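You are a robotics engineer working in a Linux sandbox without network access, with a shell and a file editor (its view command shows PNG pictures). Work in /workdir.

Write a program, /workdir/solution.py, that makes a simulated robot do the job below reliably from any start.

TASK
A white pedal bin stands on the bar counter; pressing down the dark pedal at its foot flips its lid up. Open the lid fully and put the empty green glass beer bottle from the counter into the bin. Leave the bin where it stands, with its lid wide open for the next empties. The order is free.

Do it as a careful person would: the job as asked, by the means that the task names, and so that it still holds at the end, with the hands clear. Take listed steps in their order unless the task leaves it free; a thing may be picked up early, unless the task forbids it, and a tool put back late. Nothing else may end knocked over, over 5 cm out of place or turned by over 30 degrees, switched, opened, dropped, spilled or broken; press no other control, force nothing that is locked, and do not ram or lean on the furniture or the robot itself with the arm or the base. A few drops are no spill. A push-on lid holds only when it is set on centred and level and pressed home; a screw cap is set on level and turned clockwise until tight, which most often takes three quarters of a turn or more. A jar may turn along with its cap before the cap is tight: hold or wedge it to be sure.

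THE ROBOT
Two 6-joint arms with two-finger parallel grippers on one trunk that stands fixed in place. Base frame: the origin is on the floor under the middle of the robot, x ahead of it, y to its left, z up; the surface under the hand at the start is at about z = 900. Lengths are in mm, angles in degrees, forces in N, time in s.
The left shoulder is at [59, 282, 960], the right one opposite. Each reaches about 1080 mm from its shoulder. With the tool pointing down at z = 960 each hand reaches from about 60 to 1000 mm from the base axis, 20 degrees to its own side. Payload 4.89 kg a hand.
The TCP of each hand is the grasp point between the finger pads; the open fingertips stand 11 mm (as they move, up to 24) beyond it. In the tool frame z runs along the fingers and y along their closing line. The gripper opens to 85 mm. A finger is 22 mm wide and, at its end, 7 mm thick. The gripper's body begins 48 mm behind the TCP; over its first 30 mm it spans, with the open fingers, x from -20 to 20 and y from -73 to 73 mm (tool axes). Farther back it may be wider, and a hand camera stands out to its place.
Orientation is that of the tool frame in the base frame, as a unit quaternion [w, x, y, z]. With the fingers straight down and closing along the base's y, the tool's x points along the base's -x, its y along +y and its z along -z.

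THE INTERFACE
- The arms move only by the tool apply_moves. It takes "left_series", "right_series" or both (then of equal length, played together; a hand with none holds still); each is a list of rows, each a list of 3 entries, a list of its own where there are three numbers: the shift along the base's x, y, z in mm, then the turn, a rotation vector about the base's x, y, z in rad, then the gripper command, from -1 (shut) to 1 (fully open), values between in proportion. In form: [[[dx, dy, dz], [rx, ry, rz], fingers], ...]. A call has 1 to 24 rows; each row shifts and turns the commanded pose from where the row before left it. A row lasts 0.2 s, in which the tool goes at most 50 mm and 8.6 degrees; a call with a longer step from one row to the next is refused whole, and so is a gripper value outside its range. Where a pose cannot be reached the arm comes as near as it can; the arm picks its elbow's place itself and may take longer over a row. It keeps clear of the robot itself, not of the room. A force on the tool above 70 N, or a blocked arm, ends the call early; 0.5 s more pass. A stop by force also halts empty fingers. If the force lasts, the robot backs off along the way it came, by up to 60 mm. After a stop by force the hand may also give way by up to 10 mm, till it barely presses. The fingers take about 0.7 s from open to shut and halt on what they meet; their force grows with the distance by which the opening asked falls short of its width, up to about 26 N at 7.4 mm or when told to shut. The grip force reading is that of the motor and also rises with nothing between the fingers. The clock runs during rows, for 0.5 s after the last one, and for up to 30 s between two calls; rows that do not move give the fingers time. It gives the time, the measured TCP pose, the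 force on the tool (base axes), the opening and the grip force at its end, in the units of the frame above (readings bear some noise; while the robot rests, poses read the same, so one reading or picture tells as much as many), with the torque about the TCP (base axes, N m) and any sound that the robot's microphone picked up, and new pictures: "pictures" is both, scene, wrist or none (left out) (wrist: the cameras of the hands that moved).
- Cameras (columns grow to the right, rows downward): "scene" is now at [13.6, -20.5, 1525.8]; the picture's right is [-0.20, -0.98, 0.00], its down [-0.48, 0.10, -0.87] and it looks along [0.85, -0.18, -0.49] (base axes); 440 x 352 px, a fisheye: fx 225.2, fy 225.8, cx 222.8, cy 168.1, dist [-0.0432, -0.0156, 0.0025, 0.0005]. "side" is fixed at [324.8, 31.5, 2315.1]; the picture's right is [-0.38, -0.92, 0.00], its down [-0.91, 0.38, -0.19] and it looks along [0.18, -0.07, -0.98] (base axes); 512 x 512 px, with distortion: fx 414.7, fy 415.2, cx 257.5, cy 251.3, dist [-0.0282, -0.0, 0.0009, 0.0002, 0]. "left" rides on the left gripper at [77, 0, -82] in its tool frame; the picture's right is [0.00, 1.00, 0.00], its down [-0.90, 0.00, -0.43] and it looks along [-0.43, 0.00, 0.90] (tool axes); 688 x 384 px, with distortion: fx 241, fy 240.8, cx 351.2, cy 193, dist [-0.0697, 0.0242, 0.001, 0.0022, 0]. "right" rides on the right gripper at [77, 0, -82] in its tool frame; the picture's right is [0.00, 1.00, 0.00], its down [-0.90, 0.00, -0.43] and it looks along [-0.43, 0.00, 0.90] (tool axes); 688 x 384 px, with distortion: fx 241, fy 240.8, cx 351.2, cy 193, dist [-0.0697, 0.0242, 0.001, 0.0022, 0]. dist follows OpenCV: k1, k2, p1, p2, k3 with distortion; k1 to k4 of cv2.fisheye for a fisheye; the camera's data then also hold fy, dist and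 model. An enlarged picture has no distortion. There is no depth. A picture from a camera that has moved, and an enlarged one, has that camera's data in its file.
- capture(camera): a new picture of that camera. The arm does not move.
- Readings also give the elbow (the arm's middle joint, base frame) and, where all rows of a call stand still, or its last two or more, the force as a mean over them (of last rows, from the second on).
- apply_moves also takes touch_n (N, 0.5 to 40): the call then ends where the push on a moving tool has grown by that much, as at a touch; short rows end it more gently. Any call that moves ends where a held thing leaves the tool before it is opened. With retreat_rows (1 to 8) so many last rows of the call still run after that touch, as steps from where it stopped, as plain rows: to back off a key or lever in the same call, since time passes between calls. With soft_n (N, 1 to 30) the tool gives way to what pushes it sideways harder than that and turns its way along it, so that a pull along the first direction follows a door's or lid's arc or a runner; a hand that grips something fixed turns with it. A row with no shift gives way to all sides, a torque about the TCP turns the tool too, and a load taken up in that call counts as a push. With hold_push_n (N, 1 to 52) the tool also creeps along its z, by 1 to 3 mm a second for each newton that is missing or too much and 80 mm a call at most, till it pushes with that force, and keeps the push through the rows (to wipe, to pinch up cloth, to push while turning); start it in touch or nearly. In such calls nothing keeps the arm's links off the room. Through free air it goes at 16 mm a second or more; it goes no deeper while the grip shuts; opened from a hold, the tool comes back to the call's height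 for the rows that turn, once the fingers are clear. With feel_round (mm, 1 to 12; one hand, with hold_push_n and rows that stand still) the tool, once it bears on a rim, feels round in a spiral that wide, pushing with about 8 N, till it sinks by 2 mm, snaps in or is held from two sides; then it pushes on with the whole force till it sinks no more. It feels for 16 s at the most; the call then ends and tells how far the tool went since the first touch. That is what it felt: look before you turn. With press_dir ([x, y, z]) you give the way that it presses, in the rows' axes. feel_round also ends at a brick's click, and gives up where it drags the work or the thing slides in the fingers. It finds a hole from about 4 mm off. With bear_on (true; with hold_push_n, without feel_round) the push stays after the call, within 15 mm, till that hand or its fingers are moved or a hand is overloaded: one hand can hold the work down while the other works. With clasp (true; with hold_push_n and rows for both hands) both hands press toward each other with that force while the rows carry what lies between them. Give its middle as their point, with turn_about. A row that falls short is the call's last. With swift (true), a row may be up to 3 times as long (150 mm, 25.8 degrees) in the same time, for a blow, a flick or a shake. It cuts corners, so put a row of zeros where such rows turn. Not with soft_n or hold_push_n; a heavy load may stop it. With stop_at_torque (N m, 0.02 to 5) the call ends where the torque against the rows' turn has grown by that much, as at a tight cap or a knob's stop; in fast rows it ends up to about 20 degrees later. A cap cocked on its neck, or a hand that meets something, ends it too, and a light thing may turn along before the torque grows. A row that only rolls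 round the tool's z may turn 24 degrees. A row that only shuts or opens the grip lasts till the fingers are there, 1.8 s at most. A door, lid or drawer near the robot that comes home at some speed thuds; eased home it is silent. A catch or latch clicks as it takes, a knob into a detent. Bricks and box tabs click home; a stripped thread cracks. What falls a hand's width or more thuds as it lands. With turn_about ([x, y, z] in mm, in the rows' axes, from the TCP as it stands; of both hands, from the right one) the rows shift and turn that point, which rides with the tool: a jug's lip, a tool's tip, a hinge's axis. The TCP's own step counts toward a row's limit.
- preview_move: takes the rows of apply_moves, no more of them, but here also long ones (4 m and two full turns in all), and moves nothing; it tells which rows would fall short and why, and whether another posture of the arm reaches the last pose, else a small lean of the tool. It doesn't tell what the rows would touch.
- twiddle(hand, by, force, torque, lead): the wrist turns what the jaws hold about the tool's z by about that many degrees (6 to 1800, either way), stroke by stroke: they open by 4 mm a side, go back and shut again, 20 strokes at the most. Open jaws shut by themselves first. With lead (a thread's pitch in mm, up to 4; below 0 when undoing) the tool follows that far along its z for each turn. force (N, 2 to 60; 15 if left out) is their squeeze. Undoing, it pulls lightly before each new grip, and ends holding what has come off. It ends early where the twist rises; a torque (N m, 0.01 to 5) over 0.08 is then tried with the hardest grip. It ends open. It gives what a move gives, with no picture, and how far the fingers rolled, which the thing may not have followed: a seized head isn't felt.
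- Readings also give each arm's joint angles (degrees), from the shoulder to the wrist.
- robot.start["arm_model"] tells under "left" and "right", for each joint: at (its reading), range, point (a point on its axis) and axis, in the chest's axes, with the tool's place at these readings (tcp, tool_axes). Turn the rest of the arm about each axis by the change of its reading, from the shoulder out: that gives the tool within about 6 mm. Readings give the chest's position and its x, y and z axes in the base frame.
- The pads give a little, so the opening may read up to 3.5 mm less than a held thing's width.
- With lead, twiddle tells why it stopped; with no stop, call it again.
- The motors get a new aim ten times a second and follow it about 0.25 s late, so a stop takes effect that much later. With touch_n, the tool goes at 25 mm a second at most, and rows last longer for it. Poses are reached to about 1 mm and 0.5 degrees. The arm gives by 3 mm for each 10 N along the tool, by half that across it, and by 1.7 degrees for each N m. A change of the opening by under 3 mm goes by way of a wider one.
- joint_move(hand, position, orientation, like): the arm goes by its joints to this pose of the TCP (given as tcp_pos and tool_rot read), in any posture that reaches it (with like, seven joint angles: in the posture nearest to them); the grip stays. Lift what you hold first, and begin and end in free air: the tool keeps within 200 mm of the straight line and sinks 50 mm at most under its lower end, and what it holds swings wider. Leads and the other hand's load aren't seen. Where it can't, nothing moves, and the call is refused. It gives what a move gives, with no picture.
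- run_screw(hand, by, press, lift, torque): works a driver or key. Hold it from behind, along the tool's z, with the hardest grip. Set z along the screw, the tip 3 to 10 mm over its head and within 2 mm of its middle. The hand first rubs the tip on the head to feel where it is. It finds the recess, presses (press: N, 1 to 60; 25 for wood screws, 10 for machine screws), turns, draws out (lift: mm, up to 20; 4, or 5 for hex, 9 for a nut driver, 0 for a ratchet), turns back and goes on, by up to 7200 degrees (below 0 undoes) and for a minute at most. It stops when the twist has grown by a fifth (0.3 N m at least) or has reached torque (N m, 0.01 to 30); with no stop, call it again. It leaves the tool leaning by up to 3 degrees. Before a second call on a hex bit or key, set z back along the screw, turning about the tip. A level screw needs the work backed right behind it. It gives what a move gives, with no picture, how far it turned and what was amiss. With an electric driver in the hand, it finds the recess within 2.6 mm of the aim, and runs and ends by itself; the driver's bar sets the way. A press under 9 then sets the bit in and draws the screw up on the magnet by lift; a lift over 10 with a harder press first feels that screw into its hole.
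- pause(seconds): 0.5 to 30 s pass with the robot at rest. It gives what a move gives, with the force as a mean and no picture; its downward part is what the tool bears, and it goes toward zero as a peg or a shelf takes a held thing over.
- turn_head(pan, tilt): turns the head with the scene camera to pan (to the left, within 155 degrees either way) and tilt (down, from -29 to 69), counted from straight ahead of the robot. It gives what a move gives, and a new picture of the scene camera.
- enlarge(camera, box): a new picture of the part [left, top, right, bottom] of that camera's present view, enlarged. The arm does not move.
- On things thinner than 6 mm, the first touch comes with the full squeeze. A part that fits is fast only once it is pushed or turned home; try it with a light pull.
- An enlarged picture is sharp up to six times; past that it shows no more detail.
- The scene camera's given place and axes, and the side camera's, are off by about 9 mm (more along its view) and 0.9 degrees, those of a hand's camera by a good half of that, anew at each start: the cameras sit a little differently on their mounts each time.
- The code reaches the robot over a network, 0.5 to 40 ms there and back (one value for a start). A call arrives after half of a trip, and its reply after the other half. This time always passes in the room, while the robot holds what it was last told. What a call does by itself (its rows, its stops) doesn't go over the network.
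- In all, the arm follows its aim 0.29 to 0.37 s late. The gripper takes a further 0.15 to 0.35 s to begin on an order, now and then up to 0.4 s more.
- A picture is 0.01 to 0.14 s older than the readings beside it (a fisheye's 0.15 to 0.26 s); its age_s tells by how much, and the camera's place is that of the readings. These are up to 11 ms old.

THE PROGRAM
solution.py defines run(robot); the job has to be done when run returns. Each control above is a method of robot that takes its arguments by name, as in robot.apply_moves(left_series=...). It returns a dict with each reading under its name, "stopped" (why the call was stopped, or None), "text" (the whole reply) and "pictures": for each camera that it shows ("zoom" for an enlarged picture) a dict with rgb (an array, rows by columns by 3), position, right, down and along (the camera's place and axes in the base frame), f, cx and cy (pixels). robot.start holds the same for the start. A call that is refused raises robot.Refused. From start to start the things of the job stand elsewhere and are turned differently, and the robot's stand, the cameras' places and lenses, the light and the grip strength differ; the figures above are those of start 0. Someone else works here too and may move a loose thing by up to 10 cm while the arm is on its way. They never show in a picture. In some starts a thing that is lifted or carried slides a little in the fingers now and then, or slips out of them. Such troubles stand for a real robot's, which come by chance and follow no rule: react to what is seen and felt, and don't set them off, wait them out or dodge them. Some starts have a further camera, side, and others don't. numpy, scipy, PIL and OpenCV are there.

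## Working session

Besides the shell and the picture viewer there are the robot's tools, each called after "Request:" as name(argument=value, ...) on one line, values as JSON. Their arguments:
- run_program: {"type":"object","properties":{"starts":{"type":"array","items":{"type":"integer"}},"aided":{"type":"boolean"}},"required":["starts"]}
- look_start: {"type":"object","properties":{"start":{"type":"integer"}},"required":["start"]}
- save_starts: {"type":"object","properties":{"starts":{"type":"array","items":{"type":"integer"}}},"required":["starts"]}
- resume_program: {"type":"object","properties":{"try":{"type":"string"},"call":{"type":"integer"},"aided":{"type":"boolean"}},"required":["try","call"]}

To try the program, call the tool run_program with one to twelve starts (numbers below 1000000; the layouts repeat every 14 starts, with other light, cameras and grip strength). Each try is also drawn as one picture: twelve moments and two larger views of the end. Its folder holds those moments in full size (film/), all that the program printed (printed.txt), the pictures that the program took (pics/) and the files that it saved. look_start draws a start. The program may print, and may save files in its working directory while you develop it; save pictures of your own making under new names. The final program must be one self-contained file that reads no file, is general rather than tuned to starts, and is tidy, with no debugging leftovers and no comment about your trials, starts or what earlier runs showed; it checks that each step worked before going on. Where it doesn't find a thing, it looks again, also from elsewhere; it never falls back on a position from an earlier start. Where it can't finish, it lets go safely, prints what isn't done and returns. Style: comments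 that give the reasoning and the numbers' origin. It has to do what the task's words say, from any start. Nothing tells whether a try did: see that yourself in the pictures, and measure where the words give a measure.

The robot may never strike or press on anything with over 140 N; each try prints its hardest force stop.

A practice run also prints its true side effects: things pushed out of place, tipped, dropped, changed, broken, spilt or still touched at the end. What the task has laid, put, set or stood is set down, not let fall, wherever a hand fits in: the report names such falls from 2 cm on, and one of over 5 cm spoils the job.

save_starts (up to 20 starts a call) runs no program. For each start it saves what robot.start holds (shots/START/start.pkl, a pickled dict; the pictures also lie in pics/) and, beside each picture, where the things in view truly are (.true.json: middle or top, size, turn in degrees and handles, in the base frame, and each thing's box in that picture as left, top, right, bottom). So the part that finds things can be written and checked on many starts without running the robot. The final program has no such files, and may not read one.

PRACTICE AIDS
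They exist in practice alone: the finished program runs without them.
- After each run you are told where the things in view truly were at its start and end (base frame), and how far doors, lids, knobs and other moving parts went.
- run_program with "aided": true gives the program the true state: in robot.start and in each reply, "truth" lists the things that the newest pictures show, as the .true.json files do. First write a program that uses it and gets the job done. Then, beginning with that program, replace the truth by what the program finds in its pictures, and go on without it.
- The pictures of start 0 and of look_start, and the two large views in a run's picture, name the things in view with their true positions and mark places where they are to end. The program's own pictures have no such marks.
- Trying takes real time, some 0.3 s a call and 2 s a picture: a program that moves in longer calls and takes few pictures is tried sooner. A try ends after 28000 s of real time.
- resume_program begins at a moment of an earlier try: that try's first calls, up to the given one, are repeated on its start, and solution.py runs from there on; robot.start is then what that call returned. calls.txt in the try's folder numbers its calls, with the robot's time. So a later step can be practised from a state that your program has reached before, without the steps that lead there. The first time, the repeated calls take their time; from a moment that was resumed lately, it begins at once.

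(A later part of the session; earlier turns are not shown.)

```bash
cd /workdir; ls; ls dev dev/parts; wc -l dev/parts/*; cat dev/parts/10_const.py dev/parts/20_arm.py dev/parts/30_room.py
```

```text
dev
pics
runs
shots
solution.py
start0
dev:
aid.py
build.sh
core.py
exp1.py
exp2.py
exp3.py
exp4.py
g1.py
geo1.py
job0.py
jobbase.py
lib.py
m.png
o1.txt
o2.txt
parts
pl.py
scene_a.png
scene_b.png
side.png
summ.py
t_look.py
t_mock.py
t_plan.py
t_plan2.py
v.py

dev/parts:
10_const.py
20_arm.py
30_room.py
40_plan.py
50_view.py
60_body.py
70_job.py
   64 dev/parts/10_const.py
   84 dev/parts/20_arm.py
  130 dev/parts/30_room.py
  234 dev/parts/40_plan.py
  122 dev/parts/50_view.py
  103 dev/parts/60_body.py
  174 dev/parts/70_job.py
  911 total
from dataclasses import dataclass, replace

import cv2
import numpy as np
from scipy.ndimage import map_coordinates
from scipy.optimize import minimize
from scipy.spatial.transform import Rotation, Slerp

UP = np.array([0.0, 0.0, 1.0])
HANDS = ('left', 'right')
OTHER = {'left': 'right', 'right': 'left'}

COUNTER = 900.0
BIN_R, BIN_TOP, BIN_FLOOR = 125.0, 1245.0, 924.0
HINGE_Z, LID_R = 1249.0, 128.0
LID_BY_PEDAL, LID_OPEN = 68.0, 94.0
PEDAL_AT, PEDAL_TOP, PEDAL_TRAVEL = 157.0, 944.0, 30.0
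BOTTLE_H, NECK_GRIP = 228.0, 208.0
FINGERTIP = 24.0
CAMERA_AT = np.array([77.0, 0.0, -82.0])
LAMP_REACH = 153.0
HOVER, STAND_OFF, LIFT, RELEASE = 50.0, 85.0, 70.0, 48.0
LID_OFF = 45.0


class Stuck(Exception):
    """A step could not be done, or did not have its effect."""


def unit(v):
    return v / np.maximum(np.linalg.norm(v, axis=-1, keepdims=True), 1e-9)


def dot(a, b):
    return (a * b).sum(-1)


def heading(degrees):
    """The level unit vector(s) at this azimuth."""
    a = np.radians(degrees)
    return np.stack([np.cos(a), np.sin(a), 0 * a], -1)


def azimuth_of(v):
    return np.degrees(np.arctan2(v[..., 1], v[..., 0]))


def grid(*axes):
    """All combinations of the given values, as flat arrays."""
    return [a.ravel() for a in np.meshgrid(*axes, indexing='ij')]


def tool_axes(azimuth, tilt, roll=0.0):
    """Axes (as columns) of a tool tilted from straight down toward an azimuth.

    At roll 0 the fingers close level and the camera is on the underside."""
    azimuth, tilt, roll = np.broadcast_arrays(azimuth, tilt, roll)
    level, tilt, roll = heading(azimuth), np.radians(tilt)[..., None], np.radians(roll)[..., None]
    z = np.sin(tilt) * level - np.cos(tilt) * UP
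    x = -np.cos(tilt) * level - np.sin(tilt) * UP
    x = np.cos(roll) * x + np.sin(roll) * np.cross(z, x)
    return np.stack([x, np.cross(z, x), z], -1)


# ---------------------------------------------------------------- the arms

# Link lengths as in robot.start["arm_model"], whose third joint is a blank and
# is left out here. The right arm is the mirror image of the left one.
BASE = np.array([60.0, 420.0, 960.0])
UPPER, FORE, SIDE, WRIST, TOOL = 425.0, 392.0, 138.0, 100.0, 242.0
MIRROR = {'left': np.array([1.0, 1.0, 1.0]), 'right': np.array([1.0, -1.0, 1.0])}
# Inside the joints' ranges, and away from the stretched elbow and the straight
# wrist, where the arm could not follow rows of tool poses. Swung outward by 30
# degrees, the shoulder's housing would reach the edge of the counter.
Q_LOW = np.radians([-24, -70, 14, -55, 18, -171])
Q_HIGH = np.radians([110, 100, 152, 250, 160, 171])
# Roughly how many mm the hand moves per radian of each joint: the planner's metric.
LEVER = np.array([700.0, 700.0, 500.0, 350.0, 300.0, 110.0])


def links(hand, q):
    """TCP, tool axes, elbow, wrist, and the two wrist directions for joint angles q."""
    q1, q2, q3, q4, q5, q6 = np.moveaxis(np.asarray(q, float), -1, 0)[..., None]
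    out = heading(-np.degrees(q1[..., 0]))
    inward = np.cross(out, UP)
    elbow = BASE + UPPER * (np.sin(q2) * out + np.cos(q2) * UP)
    wrist = elbow + FORE * (np.sin(q2 + q3) * out + np.cos(q2 + q3) * UP)
    pitch = q2 + q3 - q4
    link = np.cos(pitch) * out - np.sin(pitch) * UP
    z = np.cos(q5) * inward - np.sin(q5) * (np.sin(pitch) * out + np.cos(pitch) * UP)
    x = np.sin(q6) * np.cross(z, link) - np.cos(q6) * link
    tcp = wrist + SIDE * inward + WRIST * link + TOOL * z
    tcp, x, z, elbow, wrist, inward, link = (v * MIRROR[hand] for v in (tcp, x, z, elbow, wrist, inward, link))
    return tcp, np.stack([x, np.cross(z, x), z], -1), elbow, wrist, inward, link


def joints_for(hand, pos, rot):
    """Joint angles for tool poses, in the posture that the arm starts in; NaN out of reach."""
    x, z = rot[..., 0] * MIRROR[hand], rot[..., 2] * MIRROR[hand]
    w = pos * MIRROR[hand] - TOOL * z - BASE
    with np.errstate(invalid='ignore', divide='ignore'):
        q1 = np.arctan2(-w[..., 1], w[..., 0]) - np.arcsin(SIDE / np.hypot(w[..., 0], w[..., 1]))
        out = heading(-np.degrees(q1))
        q5 = np.arccos(np.clip(dot(z, np.cross(out, UP)), -1, 1))
        pitch = np.arctan2(-dot(z, out), -z[..., 2])
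        link = np.cos(pitch)[..., None] * out - np.sin(pitch)[..., None] * UP
        r, h = dot(w - WRIST * link, out), (w - WRIST * link)[..., 2]
        q3 = np.arccos((r * r + h * h - UPPER ** 2 - FORE ** 2) / (2 * UPPER * FORE))
        q2 = np.arctan2(r, h) - np.arctan2(FORE * np.sin(q3), UPPER + FORE * np.cos(q3))
        q4 = (q2 + q3 - pitch + np.pi / 2) % (2 * np.pi) - np.pi / 2
        q6 = np.arctan2(dot(x, np.cross(z, link)), -dot(x, link))
    return np.stack([q1, q2, q3, q4, q5, q6], -1)


def in_range(q):
    return ((q >= Q_LOW) & (q <= Q_HIGH)).all(-1)


# For clearance an arm is a string of balls: first those of its links, then the
# hand's (fingers foremost), then those of a held bottle.
LINK_RADII = [56, 56, 64, 64, 64, 52, 46, 46, 45, 44, 44] + [43] * 6
TUBES = [0, 1, 6, 7, 8, 9, 10]
FINGERS, HELD = slice(17, 21), slice(35, None)
BOTTLE_BALLS = np.array([(14, 33), (48, 32), (82, 32), (116, 32), (150, 24), (183, 17), (214, 17)], float)


def hand_balls(opening):
    """Rows of x, y, z and radius in the tool frame."""
    half = opening / 2
    fingers = [(half + 2, 10, 12), (half + 5, -10, 13), (half + 14, -32, 16), (33 + half / 2, -58, 20)]
    camera_and_box = [(80, 0, -102, 25), (55, 0, -114, 18), (-45, 0, -102, 27)]
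    body = [(0, 0, -70, 26)] + [(0, 0, z, 42) for z in range(-110, -261, -30)]
    return np.array([(0, s * y, z, r) for y, z, r in fingers for s in (-1, 1)] + camera_and_box + body, float)


def arm_balls(hand, q, tool):
    """Centres and radii of the arm's balls, with those of `tool` riding on its end."""
    tcp, rot, elbow, wrist, inward, link = links(hand, q)
    shoulder = BASE * MIRROR[hand]
    centres = [shoulder + t * (elbow - shoulder) + SIDE * inward for t in (0.4, 0.7)]
    centres += [elbow + s * inward for s in (20, 85, 150)]
    centres += [elbow + t * (wrist - elbow) + 7 * inward for t in (0.2, 0.36, 0.5, 0.63, 0.76, 0.88)]
    centres += [wrist + s * inward for s in (-10, 35, 85)]
    centres += [wrist + SIDE * inward + s * link for s in (-18, 20, 60)]
    riding = tcp[..., None, :] + tool[:, :3] @ np.swapaxes(rot, -1, -2)
    return np.concatenate([np.stack(centres, -2), riding], -2), np.r_[LINK_RADII, tool[:, 3]]


# ---------------------------------------------------------------- the room

def to_rod(p, a, b):
    """Distance of points from the segment a-b."""
    p, d = p - a, np.subtract(b, a, dtype=float)
    p = p - np.clip(p @ d / max(d @ d, 1e-9), 0, 1)[..., None] * d
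    return np.sqrt(np.einsum('...i,...i', p, p))


def to_block(*excess):
    """Signed distance from a block, given how far points stand out along each of its axes."""
    return np.sqrt(sum(np.maximum(e, 0) ** 2 for e in excess)) + np.minimum(np.maximum.reduce(excess), 0)


def to_balls(p, centres, radii):
    squared = dot(p, p)[..., None] - 2 * p @ centres.T + dot(centres, centres)
    return (np.sqrt(np.maximum(squared, 0)) - radii).min(-1)


@dataclass
class Room:
    """What has been seen of the room so far."""
    bin: np.ndarray = None       # foot of the bin's axis
    facing: float = 0.0          # azimuth of the pedal
    lid: tuple = (0.0,)          # the lid's angle, or several that it may have
    pedal_top: float = PEDAL_TOP
    lamp: np.ndarray = None      # foot of the lamp's pole
    lamp_facing: float = 0.0     # azimuth of its shade
    bottle: tuple = None         # middle of its base, and its axis
    clutter: np.ndarray = None   # distances from all else that stands on the counter

    def on_bin(self, ahead, aside, z):
        """Points given along the pedal's direction, to its left and by their height."""
        parts = zip((ahead, aside, z - COUNTER), (heading(self.facing), heading(self.facing + 90), UP))
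        return self.bin + sum(np.multiply.outer(amount, axis) for amount, axis in parts)

    def on_lid(self, angle, along, aside, above):
        """Points of the lid at an angle: from its hinge, sideways, and above its underside."""
        c, s = np.cos(np.radians(angle)), np.sin(np.radians(angle))
        return self.on_bin(along * c - above * s - BIN_R, aside, HINGE_Z + along * s + above * c)

    def distances(self, p):
        """Signed distances of points from each thing, by name."""
        x, y, z = np.moveaxis(p, -1, 0)
        # The booth, with room for the robot's stand to differ: the counter just before the robot's plate,
        # tent poles behind, a curtain on the left and a partition on the right.
        found = {'counter': to_block(z - COUNTER, 180 - x),
                 'booth': np.minimum.reduce([x + 160, 760 - y, to_block(x - 200, y + 610)]),
                 'head': np.minimum(to_rod(p, (-60, 0, 800), (-60, 0, 1500)) - 45,
                                    to_rod(p, (-40, 0, 1550), (-40, 0, 1550)) - 160)}
        if self.bin is None:
            # Before the first look, anything may stand on the counter up to the lid's top.
            return dict(found, unseen=to_block(z - 1290, 300 - x))
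        u, v = (p - self.bin) @ heading(self.facing), (p - self.bin) @ heading(self.facing + 90)
        # Behind the bin, only a hand's width more than its lid and pedal need is taken as free.
        found['wall'] = self.bin[0] + 270 - x
        found['bin'] = np.minimum(to_block(np.abs(np.hypot(u, v) - 121.5) - 4.5, z - BIN_TOP),
                                  to_block(np.abs(u + 113) - 24, np.abs(v) - 32, np.abs(z - 1234) - 20))
        found['pedal'] = to_block(np.abs(u - 150) - 26, np.abs(v) - 46, z - self.pedal_top)
        lid = []
        for angle in np.radians(self.lid):
            a = (u + BIN_R) * np.cos(angle) + (z - HINGE_Z) * np.sin(angle)
            b = (z - HINGE_Z) * np.cos(angle) - (u + BIN_R) * np.sin(angle)
            radial = np.hypot(a - BIN_R, v)
            lid += [to_block(radial - LID_R, np.abs(b - 6) - 8), to_block(radial - 75, np.abs(b - 16) - 3) - 14,
                    to_block(np.abs(a - 259) - 13, np.abs(v) - 40, np.abs(b - 2) - 5)]
        found['lid'] = np.minimum.reduce(lid)
        if self.lamp is not None:
            bend, shade = self.lamp + 295 * UP, self.lamp + LAMP_REACH * heading(self.lamp_facing)
            radial = np.hypot(x - shade[0], y - shade[1])
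            cone = to_block((radial - 46 + 0.5 * (z - 1270)) * 0.9, np.abs(z - 1297) - 28)
            found['lamp'] = np.minimum.reduce([to_rod(p, self.lamp, bend) - 12, to_rod(p, bend, shade + 410 * UP) - 12,
                                               to_rod(p, self.lamp - 40 * UP, self.lamp - 40 * UP) - 75, cone])
        if self.bottle is not None:
            base, axis = self.bottle
            found['bottle'] = np.minimum(to_rod(p, base + 16 * axis, base + 125 * axis) - 32,
                                         to_rod(p, base + 125 * axis, base + 216 * axis) - 17)
        if self.clutter is not None:
            found['clutter'] = self.clutter(p)
        return found


@dataclass
class Arm:
    """One arm in the room, for planning: how far it keeps from everything."""
    hand: str
    room: Room
    other: tuple                 # the balls of the other arm
    opening: float
    held: tuple = None           # base and axis of the bottle, in the tool frame

    def gaps(self, q, touching=None):
        """Clearance of each ball; fingers and bottle are let near the things named in `touching`."""
        tool = hand_balls(self.opening)
        if self.held is not None:
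            base, axis = self.held
            tool = np.vstack([tool, np.c_[base + BOTTLE_BALLS[:, :1] * axis, BOTTLE_BALLS[:, 1]]])
        p, radii = arm_balls(self.hand, q, tool)
        found = self.room.distances(p)
        for name in set(touching or ()) & set(found):
            found[name][..., FINGERS] = found[name][..., HELD] = np.inf
        gaps = np.minimum(np.minimum.reduce(list(found.values())), to_balls(p, *self.other) - 15)
        own = np.linalg.norm(p[..., FINGERS.start:, None, :] - p[..., None, TUBES, :], axis=-1).min(-1) - 36
        gaps[..., FINGERS.start:] = np.minimum(gaps[..., FINGERS.start:], own)
        return gaps - radii

    def strain(self, q):
        """How far a held bottle hangs off the vertical; 1 is the most allowed.

        The pads hold it well against rocking between them, but it soon swivels about their closing line."""
        if self.held is None:
            return np.zeros(np.shape(q)[:-1])
        up, axis = links(self.hand, q)[1][..., 2, :], self.held[1]
        swivel = np.arctan2(up @ np.cross([0, 1, 0], axis), up @ axis)
        return np.hypot(np.degrees(swivel) / 25, np.degrees(np.arcsin(up[..., 1])) / 45)

    def clearance(self, q, touching=None):
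        """The least gap at each posture; far below zero where that is not allowed."""
        allowed = in_range(q)
        allowed[allowed] = self.strain(q[allowed]) <= 1
        least = np.full(allowed.shape, -99.0)
        if allowed.any():
            least[allowed] = self.gaps(q[allowed], touching).min(-1)
        return least

    def clearance_along(self, places, rot, touching=None):
        """The least gap of each candidate orientation over several TCP places."""
        return np.min([self.clearance(joints_for(self.hand, p + 0 * rot[..., 2], rot), touching) for p in places], 0)
```

```bash
cd /workdir; cat dev/parts/40_plan.py dev/parts/50_view.py
```

```text
# ---------------------------------------------------------------- finding a way

def between(a, b):
    """Postures from a (left out) to b, about 15 mm apart."""
    steps = int(np.linalg.norm((b - a) * LEVER) / 15) + 1
    return a + np.linspace(0, 1, steps + 1)[1:, None] * (b - a)


def resample(path, spacing):
    s = np.r_[0, np.cumsum(np.linalg.norm(np.diff(path, axis=0) * LEVER, axis=1) + 1e-9)]
    at = np.linspace(0, s[-1], max(int(s[-1] / spacing), 5))
    return np.stack([np.interp(at, s, joint) for joint in path.T], -1)


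def search(hand, free, a, b, known, rng):
    """Some way from a to b through postures that are `free` (two random trees grown together), or None.

    `known` are postures of earlier routes, which lead the trees through passages found before."""
    if free(between(a, b)).all():
        return np.array([a, b])
    trees = [([a], [-1]), ([b], [-1])]

    def grow(tree, goal, most):
        nodes, parents = tree
        k = np.argmin((((np.array(nodes) - goal) * LEVER) ** 2).sum(1))
        line = between(nodes[k], goal)
        count = np.argmin(np.r_[free(line[:most]), False])
        for i in range((count - 1) % 4, count, 4):
            nodes.append(line[i])
            parents.append(k)
            k = len(nodes) - 1
        return count > 0, count == len(line)

    def branch(tree):
        k, way = len(tree[0]) - 1, []
        while k >= 0:
            way.append(tree[0][k])
            k = tree[1][k]
        return way

    for i in range(2000):
        near, far = trees[i % 2], trees[1 - i % 2]
        if known and rng.random() < 0.3:
            goal = known[rng.integers(len(known))]
        else:
            # Free room is mostly overhead, so new goals are drawn from high nodes and a little above them.
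            picks = np.array([near[0][k] for k in rng.integers(len(near[0]), size=rng.choice([1, 4, 12]))])
            pos, rot = links(hand, picks)[:2]
            k, scale = np.argmax(pos[:, 2]), rng.choice([0.3, 1.0, 2.0])
            turn = Rotation.from_rotvec(scale * rng.normal(0, 0.2, 3)).as_matrix()
            goal = joints_for(hand, pos[k] + scale * (rng.normal(0, 60, 3) + 40 * UP), turn @ rot[k])
            if not in_range(goal):
                goal = np.clip(picks[k] + scale * rng.normal(0, 70, 6) / LEVER, Q_LOW, Q_HIGH)
        if grow(near, goal, 16)[0] and grow(far, near[0][-1], 60)[1]:
            return np.array(branch(trees[0])[::-1] + branch(trees[1]))
    return None


def shorten(free, path):
    """The path without the detours that straight joint moves can cut."""
    kept, i = [path[0]], 0
    while i < len(path) - 1:
        j = len(path) - 1
        while j > i + 1 and not free(between(path[i], path[j])).all():
            j -= max(1, (j - i) // 4)
        kept.append(path[j])
        i = j
    return np.array(kept)


def relax(arm, path):
    """The path as a rubber band, pushed off whatever is nearer than 50 mm."""
    band = resample(path, 30) * LEVER
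    probes = np.vstack([np.zeros(6), 0.5 * np.eye(6)])

    def energy(x):
        band[1:-1] = x.reshape(-1, 6)
        q = (band[1:-1, None] + probes) / LEVER
        push = (np.maximum(50 - arm.gaps(q), 0) ** 3).sum(-1) / 40 + 400 * arm.strain(q) ** 4
        stretch = np.diff(band, axis=0)
        slope = (push[:, 1:] - push[:, :1]) / 0.5 - 2 * np.diff(stretch, axis=0)
        return push[:, 0].sum() + (stretch ** 2).sum(), slope.ravel()

    bounds = np.tile(np.c_[Q_LOW * LEVER + 1, Q_HIGH * LEVER - 1], (len(band) - 2, 1))
    best = minimize(energy, band[1:-1].flatten(), jac=True, method='L-BFGS-B', bounds=bounds, options={'maxiter': 70})
    band[1:-1] = best.x.reshape(-1, 6)
    return band / LEVER


def route(arm, a, b, known, rng):
    """A smooth way between two postures that is as clear as can be found, or None."""
    ends = np.clip([a, b], Q_LOW, Q_HIGH)
    at_ends = arm.clearance(ends)
    if at_ends.min() < -20:
        return None

    def spare(q, margin):
        """Clearance beyond the margin; close to an end that has less, less is asked."""
        funnel = at_ends - 3 + 0.06 * np.linalg.norm((q[:, None] - ends) * LEVER, axis=-1)
        return arm.clearance(q) - np.minimum(margin, funnel.min(1))

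    for margin in (16, 7):
        def free(q):
            return spare(q, margin) >= 0

        path = search(arm.hand, free, *ends, known, rng)
        if path is not None:
            path = shorten(free, path)
            smooth = relax(arm, path)
            path = smooth if spare(resample(smooth, 10), margin).min() > -3 else path
            known.extend(resample(path, 50))
            return path
    return None


def best_choices(judge, low, high, rng):
    """Good and mutually different parameter sets within bounds, best first, as (score, parameters).

    `judge` scores many sets at once. The best of a random draw are bred in ever narrower rounds."""
    low, span = np.array(low, float), np.subtract(high, low)
    x = rng.random((4000, len(low)))
    score = judge(*(low + x * span).T)
    for spread in (0.08, 0.05, 0.03, 0.015, 0):
        kept = []
        for k in np.argsort(-score)[:600]:
            if len(kept) < 10 and (not kept or np.abs(x[kept] - x[k]).max(1).min() > 0.2):
                kept.append(k)
        x, score = x[kept], score[kept]
        if spread:
            young = np.clip(np.repeat(x, 70, 0) + rng.normal(0, spread, (70 * len(x), len(low))), 0, 1)
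            x, score = np.vstack([x, young]), np.r_[score, judge(*(low + young * span).T)]
    return [(s, low + row * span) for s, row in zip(score, x)]


def pedal_poses(arm, rng):
    """Ways to press the pedal with shut fingers, as (score, TCP at the first touch, axes)."""
    pressed = replace(arm, room=replace(arm.room, lid=(0, 35, LID_BY_PEDAL), pedal_top=PEDAL_TOP - PEDAL_TRAVEL))

    def pose(azimuth, tilt, roll, ahead, aside):
        rot = tool_axes(azimuth, tilt, roll)
        return arm.room.on_bin(ahead, aside, PEDAL_TOP + 7) - FINGERTIP * rot[..., 2], rot

    def judge(*choice):
        tcp, rot = pose(*choice)
        gap = np.minimum(arm.clearance_along([tcp, tcp + HOVER * UP], rot, ['pedal']),
                         pressed.clearance_along([tcp - PEDAL_TRAVEL * UP], rot, ['pedal', 'counter']))
        # Given room enough, a steep hand on the pedal's middle is best.
        return np.minimum(gap, 25) - 0.08 * (choice[1] - 20) - 0.1 * np.abs(choice[4]) - 0.3 * (choice[3] - 154)

    found = best_choices(judge, (-180, 10, -180, 154, -30), (180, 60, 180, 164, 30), rng)
    return [(score, *pose(*choice)) for score, choice in found if score > 0]


def lid_poses(arm, rng):
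    """Ways to ease the lid over with a fingertip on its underside, as (score, spot on the lid, axes)."""
    def pose(azimuth, tilt, roll, radius, around):
        spot = BIN_R + radius * np.cos(np.radians(around)), radius * np.sin(np.radians(around))
        return spot, tool_axes(azimuth, tilt, roll)

    def judge(*choice):
        (along, aside), rot = pose(*choice)
        gaps = [replace(arm, room=replace(arm.room, lid=(angle,))).clearance_along(
            [arm.room.on_lid(angle, along, aside, above) - FINGERTIP * rot[..., 2]], rot, touching)
            for angle, above, touching in ((LID_BY_PEDAL, -LID_OFF, []), (LID_BY_PEDAL, -10, ['lid']),
                                           (81, -10, ['lid']), (LID_OPEN + 3, -10, ['lid']))]
        # Far from the hinge the push is lightest and tells the lid's angle best.
        return np.minimum(np.min(gaps, 0), 25) - 0.03 * np.maximum(200 - along, 0) - 0.03 * np.abs(aside)

    found = best_choices(judge, (-180, 20, -180, 0, -120), (180, 110, 180, 108, 120), rng)
    return [(score, *pose(*choice)) for score, choice in found if score > 0]


def held_at(slant):
    """Base and axis of the bottle in the frame of a tool that grips its neck at this slant."""
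    axis = tool_axes(0, slant)[2]
    return -NECK_GRIP * axis, axis


def pick_poses(arm, slant):
    """Ways to take the standing bottle by the neck at a slant, as (score, TCP, axes)."""
    rot, tcp = tool_axes(np.arange(0, 360, 6), slant), arm.room.bottle[0] + NECK_GRIP * UP
    around = replace(arm, room=replace(arm.room, bottle=None))
    holding = replace(around, opening=30, held=held_at(slant))
    score = np.minimum.reduce([arm.clearance_along([tcp - STAND_OFF * rot[..., 2]], rot),
                               around.clearance_along([tcp, tcp - 40 * rot[..., 2]], rot),
                               holding.clearance_along([tcp + LIFT * UP], rot, ['counter', 'pedal', 'clutter'])])
    return [(score[k], tcp, rot[k]) for k in np.argsort(-score) if score[k] > 6]


def place_poses(arm, start, rng):
    """Ways to stand the held bottle on the bin's floor and lift the hand off it, as (score, TCP, axes).

    Given room enough, a posture near to `start` is best."""
    base, axis = arm.held
    opened = replace(arm, opening=RELEASE)

    def pose(azimuth, ahead, aside):
        rot = tool_axes(azimuth, np.degrees(np.arctan2(-axis[0], -axis[2])))
        return arm.room.on_bin(ahead, aside, BIN_FLOOR) - rot @ base, rot

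    def judge(azimuth, ahead, aside):
        tcp, rot = pose(azimuth, ahead, aside)
        gap = opened.clearance_along([tcp + h * UP for h in (0, 20, 40)], rot, ['counter'])
        # The pedal's lever lies on the floor, 25 mm wide, from the wall to 55 mm before the middle.
        gap = np.minimum(gap, to_block(55 - ahead, np.abs(aside) - 13) - 25)
        travel = np.nan_to_num(np.linalg.norm((joints_for(arm.hand, tcp, rot) - start) * LEVER, axis=-1))
        return np.minimum(gap, 28) * (1 - travel / 8000)

    found = best_choices(judge, (-180, -70, -70), (180, 70, 70), rng)
    return [(score, *pose(*choice)) for score, choice in found if score > 5]




def view_poses(arm, target, wish, distance, rng):
    """Ways to see a point along about the direction `wish` from about `distance`, as (score, TCP, axes)."""
    # The camera looks 25.5 degrees off the tool's z; with 10 more, the point is well clear of the fingers.
    mount = Rotation.from_euler('y', 15.5, degrees=True).as_matrix()

    def pose(azimuth, tilt, roll, far):
        sight = tool_axes(azimuth, tilt, roll)
        eye = target - np.asarray(far)[..., None] * sight[..., 2]
        return eye - sight @ mount @ CAMERA_AT, sight @ mount, eye

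    def judge(*choice):
        tcp, rot, eye = pose(*choice)
        found = arm.room.distances(target + np.linspace(0.15, 0.9, 9)[:, None, None] * (eye - target))
        hidden = np.maximum(25 - np.minimum(found['bin'], found['lid']).min(0), 0)
        off = np.degrees(np.arccos(np.clip(unit(target - eye) @ unit(wish), -1, 1)))
        return (np.minimum(arm.clearance_along([tcp], rot), 40) - hidden - 0.2 * off
                - 0.03 * np.abs(choice[3] - distance) - 0.02 * np.abs(choice[2]))

    found = best_choices(judge, (-180, 0, -180, 0.8 * distance), (180, 85, 180, 1.6 * distance), rng)
    return [(score, *pose(*choice)[:2]) for score, choice in found if score > 10]


# ---------------------------------------------------------------- seeing

class View:
    """A hand camera's picture, with its edges."""

    def __init__(self, picture, mount_error=(0, 0, 0)):
        self.picture, self.rgb = picture, np.asarray(picture['rgb'], np.float32)
        self.axes = np.array([picture['right'], picture['down'], picture['along']], float)
        self.eye = np.array(picture['position'], float) + np.array(mount_error) @ self.axes
        # In the logarithm, a contrast counts the same in the shade as under the lamp.
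        grey = cv2.GaussianBlur(np.log(self.rgb.mean(-1) + 25), (0, 0), 0.9)
        gx, gy = (cv2.Sobel(grey, cv2.CV_32F, *order) / 8 for order in ((1, 0), (0, 1)))
        ridge = cv2.Canny(*((4000 * g).astype(np.int16) for g in (gx, gy)), 20, 20, L2gradient=True) > 0
        # Squaring doubles the angle, so that both flanks of a thin line count alike.
        slope = gx + 1j * gy
        edges = ridge * slope ** 2 / (np.abs(slope) ** 2 + 0.015 ** 2)
        self.edges, self.blurred = np.dstack([edges.real, edges.imag]).astype(np.float32), {}

    def pixel(self, points):
        """Column + i * row of points; NaN outside the picture."""
        p, (k1, k2, p1, p2, k3) = self.picture, self.picture.get('dist', np.zeros(5))
        x, y, z = np.moveaxis((points - self.eye) @ self.axes.T, -1, 0)
        x, y = x / np.maximum(z, 1e-3), y / np.maximum(z, 1e-3)
        r2 = np.minimum(x * x + y * y, 4)
        gain = 1 + r2 * (k1 + r2 * (k2 + r2 * k3))
        u = p['cx'] + p['f'] * (x * gain + 2 * p1 * x * y + p2 * (r2 + 2 * x * x))
        v = p['cy'] + p.get('fy', p['f']) * (y * gain + 2 * p2 * x * y + p1 * (r2 + 2 * y * y))
        inside = (r2 < 4) & (u > 1) & (u < self.rgb.shape[1] - 2) & (v > 1) & (v < self.rgb.shape[0] - 2)
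        return np.where(inside, u + 1j * v, np.nan)

    @staticmethod
    def sample(image, pixel):
        """An image's values at pixels; NaN outside it."""
        seen = np.isfinite(pixel)
        values = np.full(pixel.shape, np.nan)
        values[seen] = map_coordinates(image, [pixel.imag[seen], pixel.real[seen]], order=1)
        return values

    def match(self, points, tangents, blur):
        """For each point of a contour, from -1 to 1: how well an edge within `blur` pixels runs along it."""
        if blur not in self.blurred:
            self.blurred[blur] = cv2.GaussianBlur(self.edges, (0, 0), blur) * blur * np.sqrt(2 * np.pi)
        pixel = self.pixel(points)
        across = -np.exp(2j * np.angle(self.pixel(points + 0.5 * tangents) - pixel))
        cos, sin = (self.sample(self.blurred[blur][..., k], pixel) for k in (0, 1))
        return np.clip(cos * across.real + sin * across.imag, -1, 1)


def outline(eye, base, axis, sides=(), rings=()):
    """Points and tangents of a round body's contour as seen from `eye`, for many bases (and axes) at once.

    sides: (height, radius) to (height, radius) in so many points; rings: height, radius and the angles
    to be taken, counted from the side that faces the eye."""
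    base, axis = base[..., None, :], np.broadcast_to(axis, base.shape)[..., None, :]
    rise = dot(eye - base, axis)[..., None]
    near = eye - base - rise * axis
    distance, near = np.linalg.norm(near, axis=-1, keepdims=True), unit(near)
    aside, points, tangents = np.cross(axis, near), [], []
    for (h0, r0), (h1, r1), count in sides:
        share, slope = (np.arange(count)[:, None] + 0.5) / count, (r1 - r0) / (h1 - h0)
        h, r = h0 + share * (h1 - h0), r0 + share * (r1 - r0)
        cos = (r + slope * (rise - h)) / np.maximum(distance, 1e-3)     # where the sight line grazes the cone
        sin = np.sqrt(np.where(np.abs(cos) < 1, 1 - cos ** 2, np.nan))
        for out in (cos * near + sin * aside, cos * near - sin * aside):
            points.append(base + h * axis + r * out)
            tangents.append(axis + slope * out)
    for h, r, angles in rings:
        cos, sin = np.cos(np.radians(angles))[:, None], np.sin(np.radians(angles))[:, None]
        points.append(base + h * axis + r * (cos * near + sin * aside))
        tangents.append(cos * aside - sin * near)
    return np.concatenate(points, -2), np.concatenate(tangents, -2)


def straight_edges(*edges):
    """Points and tangents along edges given as (start, end, count)."""
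    points = [np.linspace(a, b, 2 * count + 1)[1::2] for a, b, count in edges]
    return np.vstack(points), np.vstack([[unit(np.subtract(b, a, dtype=float))] * count for a, b, count in edges])


def best_fit(score, start, reach, step, blurs=(3, 2, 1.2, 1.2), rivals=3):
    """The parameters within `reach` of `start` with the best score(parameters, blur), and that score.

    A few rival peaks of a coarse grid are each followed through ever finer ones."""
    reach, step = np.atleast_1d(reach), np.atleast_1d(step).astype(float)
    tried = start + np.stack(grid(*[np.arange(-r, r + s / 2, s) for r, s in zip(reach, step)]), -1)
    scores, around = score(tried, blurs[0]), np.stack(grid(*[np.arange(-2, 3)] * len(step)), -1) * step
    peaks = []
    for _ in range(rivals):
        best = tried[np.argmax(scores)]
        scores = np.where((np.abs(tried - best) < 2.5 * step).all(1), -np.inf, scores)
        for k, blur in enumerate(blurs[1:]):
            near = best + around / 2 ** (k + 1)
            finer = score(near, blur)
            best = near[np.argmax(finer)]
        peaks.append((finer.max(), best))
    top, best = max(peaks, key=lambda peak: peak[0])
    return best, top


def support(views, contour, blur):
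    """How well the pictures bear a contour out: its mean match. `contour` maps a view to points and tangents."""
    return np.mean([np.nan_to_num(view.match(*contour(view), blur)).mean(-1) for view in views], 0)


def mount_error(pictures):
    """How far a hand's camera sits from its nominal place (camera axes), by where its open fingers appear."""
    edges = []
    for inner, outer in ((42.5, 49.5), (-42.5, -49.5)):
        edges += [((11, inner, -26), (11, inner, 9), 8), ((11, outer, -26), (11, outer, 9), 8),
                  ((9, inner, 11), (-9, inner, 11), 4), ((-11, inner, 9), (-11, inner, -26), 8),
                  ((11, inner, -26.5), (-11, inner, -26.5), 5), ((11, inner, 10.5), (11, outer, 10.5), 3),
                  ((11, inner, -26.5), (11, outer, -26.5), 3)]
    points, tangents = straight_edges(*edges)
    points, tangents = (points - CAMERA_AT) @ CAMERA_AXES.T, tangents @ CAMERA_AXES.T
    views = [View(picture) for picture in pictures]

    def score(error, blur):
        return support(views, lambda v: (v.eye + (points - error[:, None]) @ v.axes, tangents @ v.axes), blur)

    return best_fit(score, 0, (12, 12, 18), (1.5, 1.5, 3))
```

```bash
cd /workdir; cat dev/parts/60_body.py dev/parts/70_job.py
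```

```text
# ---------------------------------------------------------------- moving

class Body:
    """The robot's controls in terms of tool poses, and its latest readings."""

    def __init__(self, robot):
        self.robot, self.now = robot, robot.start
        self.room, self.rng = Room(), np.random.default_rng(0)
        self.opening = dict.fromkeys(HANDS, 85.0)   # as commanded
        self.held = dict.fromkeys(HANDS)            # the bottle's base and axis in the tool frame
        self.known = {hand: [] for hand in HANDS}   # postures of the routes found so far
        self.trail = dict.fromkeys(HANDS)           # the way that each hand came last

    def call(self, control, **args):
        reply = getattr(self.robot, control)(**args)
        if 'left_tcp_pos' in reply:
            self.now = reply
        return reply

    def pose(self, hand):
        w, x, y, z = self.now[hand + '_tool_rot']
        return np.array(self.now[hand + '_tcp_pos'], float), Rotation.from_quat([x, y, z, w]).as_matrix()

    def joints(self, hand):
        return np.radians(np.delete(self.now[hand + '_joint angles'], 2))

    def width(self, hand):
        return self.now[hand + '_grip_width']

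    def lift_on(self, hand):
        """The upward force on the tool, as a mean over a second."""
        return self.call('pause', seconds=1.0)[hand + '_mean force'][2]

    def arm(self, hand, **changes):
        """This arm for the planner, with the other one standing where it is."""
        other = OTHER[hand]
        balls = arm_balls(other, self.joints(other), hand_balls(self.width(other)))
        return replace(Arm(hand, self.room, balls, self.width(hand), self.held[hand]), **changes)

    def plan(self, arm, start, goal):
        return route(arm, start, goal, self.known[arm.hand], self.rng)

    def fingers(self, hand, opening):
        self.opening[hand] = opening
        self.call('apply_moves', **{hand + '_series': [[[0, 0, 0], [0, 0, 0], opening / 42.5 - 1]] * 6})

    def trace(self, hand, pos, rot, pace, touch_n=None):
        """Follow tool poses at `pace` mm a row; tells whether a touch of `touch_n` ended that early."""
        # A row's limits are 50 mm and 8.6 degrees, which makes a radian worth 330 mm.
        turns = Rotation.from_matrix(rot[1:] @ np.swapaxes(rot[:-1], 1, 2)).magnitude()
        s = np.r_[0, np.cumsum(np.maximum(np.linalg.norm(np.diff(pos, axis=0), axis=1), 330 * turns) + 1e-6)]
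        slerp = Slerp(s, Rotation.from_matrix(rot))
        cuts = np.linspace(0, s[-1], int(s[-1] / pace / 22) + 2)
        options = {'touch_n': touch_n} if touch_n else {}
        for a, b in zip(cuts, cuts[1:]):
            # Each call starts and ends softly, so that the bottle is not jerked.
            steps = np.r_[0.3, 0.7, np.ones(max(int((b - a) / pace) - 1, 0)), 0.7, 0.3]
            at = np.minimum(a + (b - a) * np.cumsum(steps) / steps.sum(), s[-1])
            here, axes = self.pose(hand)
            p = np.vstack([here, np.stack([np.interp(at, s, c) for c in pos.T], -1)])
            r = Rotation.concatenate([Rotation.from_matrix(axes), slerp(at)])
            rows = [[shift.tolist(), turn.tolist(), self.opening[hand] / 42.5 - 1]
                    for shift, turn in zip(np.diff(p, axis=0), (r[1:] * r[:-1].inv()).as_rotvec())]
            stopped = self.call('apply_moves', **{hand + '_series': rows}, **options)['stopped']
            reached = np.argmin(np.linalg.norm(p - self.pose(hand)[0], axis=1))
            self.trail[hand] = p[:reached + 1], r.as_matrix()[:reached + 1]
            if self.held[hand] is not None and self.width(hand) < 15:
                self.held[hand] = None
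                raise Stuck('the bottle has slipped out of the fingers')
            if stopped and touch_n and 'as much as was asked' in stopped:
                return True
            # Under the pedal's load the arm gives by up to 10 mm.
            if stopped or np.linalg.norm(self.pose(hand)[0] - p[-1]) > 15:
                raise Stuck(f'the {hand} hand did not get through: {stopped}')
        return False

    def slide(self, hand, goal, pace, touch_n=None):
        """Go straight to a place without turning; tells whether the tool touched something."""
        pos, rot = self.pose(hand)
        return self.trace(hand, np.array([pos, goal]), np.array([rot, rot]), pace, touch_n)

    def shift(self, hand, by, pace, touch_n=None):
        return self.slide(hand, self.pose(hand)[0] + by, pace, touch_n)

    def go(self, hand, pos, rot):
        """Reach a tool pose around all that is known, feeling the way wherever it is narrow."""
        arm, start, goal = self.arm(hand), self.joints(hand), joints_for(hand, pos, rot)
        if np.linalg.norm((goal - start) * LEVER) < 15:
            return
        path = self.plan(arm, start, goal)
        if path is None:
            raise Stuck(f'there is no clear way for the {hand} hand')
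        path = resample(path, 6)
        narrow = np.convolve(arm.clearance(path) < 20, np.ones(11))[5:len(path) + 5] > 0
        cuts = np.r_[0, np.flatnonzero(np.diff(narrow)) + 1, len(path)]
        for a, b in zip(cuts, cuts[1:]):
            way = links(hand, path[max(a - 1, 0):b])[:2]
            # The bin slides at 7 N, so 4 N stops the hand before it shoves it.
            pace, touch_n = (8, 4) if narrow[a] else (40 if arm.held is None else 25, None)
            if len(way[0]) > 1 and self.trace(hand, *way, pace, touch_n):
                raise Stuck(f'the {hand} hand met something on its way')


# ---------------------------------------------------------------- the job

# Where the hands look from: TCP, azimuth and tilt. They are well over the shut lid and all round the
# counter's middle. The last two are also where the hands wait, clear of the lid's swing.
LOOKOUTS = [('left', (600, 260, 1410), (-88, 43, 25)), ('left', (370, 240, 1480), (-89, 29, 20)),
            ('right', (330, -130, 1450), (-29, 20, 45)), ('right', (530, -400, 1410), (120, 10, -10)),
            ('right', (325, -295, 1480), (89, 13, 0))]


class Job(Body):
    def __init__(self, robot):
        super().__init__(robot)
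        self.binned = False

    def picture(self, hand):
        return self.call('capture', camera=hand)['pictures'][hand]

    def look_from(self, hand, pos, angles):
        self.go(hand, np.array(pos, float), tool_axes(*angles))
        return self.picture(hand)

    def retire(self, hand):
        """Go to this hand's waiting place and look from there."""
        return self.look_from(*[lookout for lookout in LOOKOUTS if lookout[0] == hand][-1])

    def look_at(self, target, wish, distance, hands=HANDS):
        """A picture of a point, by whichever hand gets the best sight of it; that hand then retires."""
        poses = [(*pose, hand) for hand in hands for pose in view_poses(self.arm(hand), target, wish, distance, self.rng)[:1]]
        if not poses:
            return []
        score, tcp, rot, hand = max(poses, key=lambda pose: pose[0])
        print('look', hand, round(score))
        self.go(hand, tcp, rot)
        return [self.picture(hand), self.retire(hand)]

    def survey(self):
        views = [self.look_from(*lookout) for lookout in LOOKOUTS]
        self.see_room(views)

    # ------------------------------------------------------------ the lid

    def plan_opening(self):
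        """Which hand presses the pedal and how, and how the other one reaches the lid."""
        raised, plans = replace(self.room, lid=(LID_BY_PEDAL,)), []
        for hand in HANDS:
            for score, tcp, rot in pedal_poses(self.arm(hand, opening=0), self.rng)[:2]:
                pressing = arm_balls(hand, joints_for(hand, tcp - PEDAL_TRAVEL * UP, rot), hand_balls(0))
                pusher = self.arm(OTHER[hand], room=raised, opening=0, other=pressing)
                plans += [(score + 2 * min(score, lid_score), pusher, hand, tcp, rot, spot, lid_rot)
                          for lid_score, spot, lid_rot in lid_poses(pusher, self.rng)[:2]]
        for _, pusher, hand, tcp, rot, spot, lid_rot in sorted(plans, key=lambda plan: -plan[0])[:5]:
            ready = raised.on_lid(LID_BY_PEDAL, *spot, -LID_OFF) - FINGERTIP * lid_rot[:, 2]
            if self.plan(pusher, self.joints(pusher.hand), joints_for(pusher.hand, ready, lid_rot)) is not None:
                print('opening', round(_ / 3))
                return hand, tcp, rot, spot, lid_rot
        raise Stuck('the hands cannot reach the pedal and the lid together')

    def press_pedal(self, hand, tcp):
        """Feel for the pedal and push it down to its stop."""
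        if self.slide(hand, tcp + 10 * UP, 8, touch_n=3) or not self.slide(hand, tcp - 14 * UP, 2, touch_n=3):
            raise Stuck('the pedal is not where it was seen')
        self.room.lid, self.room.pedal_top = (0, 35, LID_BY_PEDAL), PEDAL_TOP - PEDAL_TRAVEL
        self.shift(hand, -(PEDAL_TRAVEL - 4) * UP, 2, touch_n=30)
        # Near the end of its travel the pedal takes 7 N; twice that means it is on its stop.
        for _ in range(8):
            if self.lift_on(hand) > 14:
                break
            self.shift(hand, -2 * UP, 1)
        print('pedal', (self.pose(hand)[0] - tcp).round(), self.now[hand + '_force'])

    def ease_lid_over(self, hand, spot, rot):
        """Follow the lid's arc with a fingertip from where the pedal leaves it to its stop."""
        def tip_at(angle, above):
            return self.room.on_lid(angle, *spot, above) - FINGERTIP * rot[:, 2]

        start = self.room.lid[0]
        self.go(hand, tip_at(start, -LID_OFF), rot)
        self.check_bin([self.picture(hand)])
        arc = np.vstack([tip_at(start, -LID_OFF), tip_at(np.linspace(start, LID_OPEN + 9, 12), -6)])
        self.room.lid = (start, 81, LID_OPEN)
        # The lid yields to about 1 N until it is on its stop.
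        touched = self.trace(hand, arc, np.array([rot] * len(arc)), 3, touch_n=3)
        reached = LID_OPEN + 9 - np.degrees(np.linalg.norm(self.pose(hand)[0] - arc[-1]) / spot[0])
        print('lid', touched, round(reached))
        back = np.vstack([self.pose(hand)[0], tip_at(np.linspace(min(reached, LID_OPEN), start, 6), -12), arc[0]])
        self.trace(hand, back, np.array([rot] * len(back)), 12)
        self.room.lid = (LID_OPEN,)

    def open_lid(self):
        """The pedal lifts the lid to 68 degrees, from where it would fall shut again; so, while one
        hand keeps the pedal down, the other tips the lid on over its dead point to its stop."""
        presser, tcp, rot, spot, lid_rot = self.plan_opening()
        pusher = OTHER[presser]
        for hand in HANDS:
            self.fingers(hand, 0)
        self.go(presser, tcp + HOVER * UP, rot)
        self.check_bin([self.picture(hand) for hand in HANDS])
        self.press_pedal(presser, tcp)
        self.see_lid([self.picture(pusher)])
        if self.room.lid[0] < LID_BY_PEDAL - 10:
            raise Stuck('the pedal did not lift the lid')
        self.ease_lid_over(pusher, spot, lid_rot)
        self.retire(pusher)
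        self.slide(presser, tcp + (HOVER + 5) * UP, 5)
        self.room.pedal_top = PEDAL_TOP
        self.retire(presser)
        for hand in HANDS:
            self.fingers(hand, 85)

    # ------------------------------------------------------------ the bottle

    def plan_pick(self):
        """Which hand takes the bottle and how, so that it can also stand it in the bin."""
        plans = []
        for hand in HANDS:
            for slant in (-40, -30, -15, 0, 15, 30):
                picks = pick_poses(self.arm(hand, opening=85), slant)
                carrying = self.arm(hand, room=replace(self.room, bottle=None), opening=30, held=held_at(slant))
                places = picks and place_poses(carrying, self.joints(hand), self.rng)
                if places:
                    plans.append((min(picks[0][0], places[0][0]) - 0.02 * abs(slant), carrying, picks, places))
        for _, carrying, picks, places in sorted(plans, key=lambda plan: -plan[0]):
            hand, (_, goal, goal_rot) = carrying.hand, places[0]
            goal = joints_for(hand, goal + 40 * UP, goal_rot)
            # Of the roomy ways to take it, that one is best which has the least turning to do.
            roomy = [(tcp, rot) for score, tcp, rot in picks if score >= min(picks[0][0], 35)]
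            tcp, rot = min(roomy, key=lambda pose: np.abs((joints_for(hand, *pose) - goal) * LEVER).sum())
            if self.plan(carrying, joints_for(hand, tcp + LIFT * UP, rot), goal) is not None:
                print('pick', hand, round(_), np.degrees(np.arctan2(-carrying.held[1][0], -carrying.held[1][2])).round(), azimuth_of(rot[:, 2]).round())
                return hand, rot
        raise Stuck('neither hand can bring the bottle into the bin')

    def pick(self):
        hand, rot = self.plan_pick()
        for distance in (STAND_OFF, 0):
            neck = self.room.bottle[0] + NECK_GRIP * self.room.bottle[1]
            if distance:
                self.go(hand, neck - distance * rot[:, 2], rot)
            elif self.slide(hand, neck, 8, touch_n=3):
                raise Stuck('the hand met something on its way to the bottle')
            self.check_bottle([self.picture(hand), self.picture(OTHER[hand])])
        self.fingers(hand, 0)
        if not 22 < self.width(hand) < 34:
            raise Stuck('the fingers did not shut on the neck')
        (base, axis), self.room.bottle = self.room.bottle, None
        tcp, rot = self.pose(hand)
        self.held[hand] = (base - tcp) @ rot * [1, 0, 1], unit(axis @ rot * [1, 0, 1])
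        self.shift(hand, LIFT * UP, 8)
        print('weight', self.lift_on(hand), self.width(hand), self.now[hand + '_finger_force'])
        self.see_held(hand, [self.picture(hand), self.picture(OTHER[hand])])

    def put(self, hand):
        places = place_poses(self.arm(hand), self.joints(hand), self.rng)
        if not places:
            raise Stuck('the hand does not fit into the bin')
        score, tcp, rot = places[0]
        print('place', round(score))
        self.go(hand, tcp + 40 * UP, rot)
        self.see_held(hand, [self.picture(hand), self.picture(OTHER[hand])])
        touched = self.slide(hand, tcp - 15 * UP, 2, touch_n=2.5)
        print('down', touched, (self.pose(hand)[0] - tcp).round(), self.lift_on(hand))
        if not touched or self.pose(hand)[0][2] > tcp[2] + 15:
            raise Stuck('the bottle did not come to stand on the floor of the bin')
        base = self.pose(hand)[0] + rot @ self.held[hand][0]
        self.held[hand], self.binned = None, True
        self.fingers(hand, RELEASE)
        if self.shift(hand, 40 * UP, 5, touch_n=4):
            raise Stuck('the hand met something on its way out of the bin')
        self.room.bottle = base, UP
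        self.picture(hand)
        self.retire(hand)
        self.fingers(hand, 85)
```

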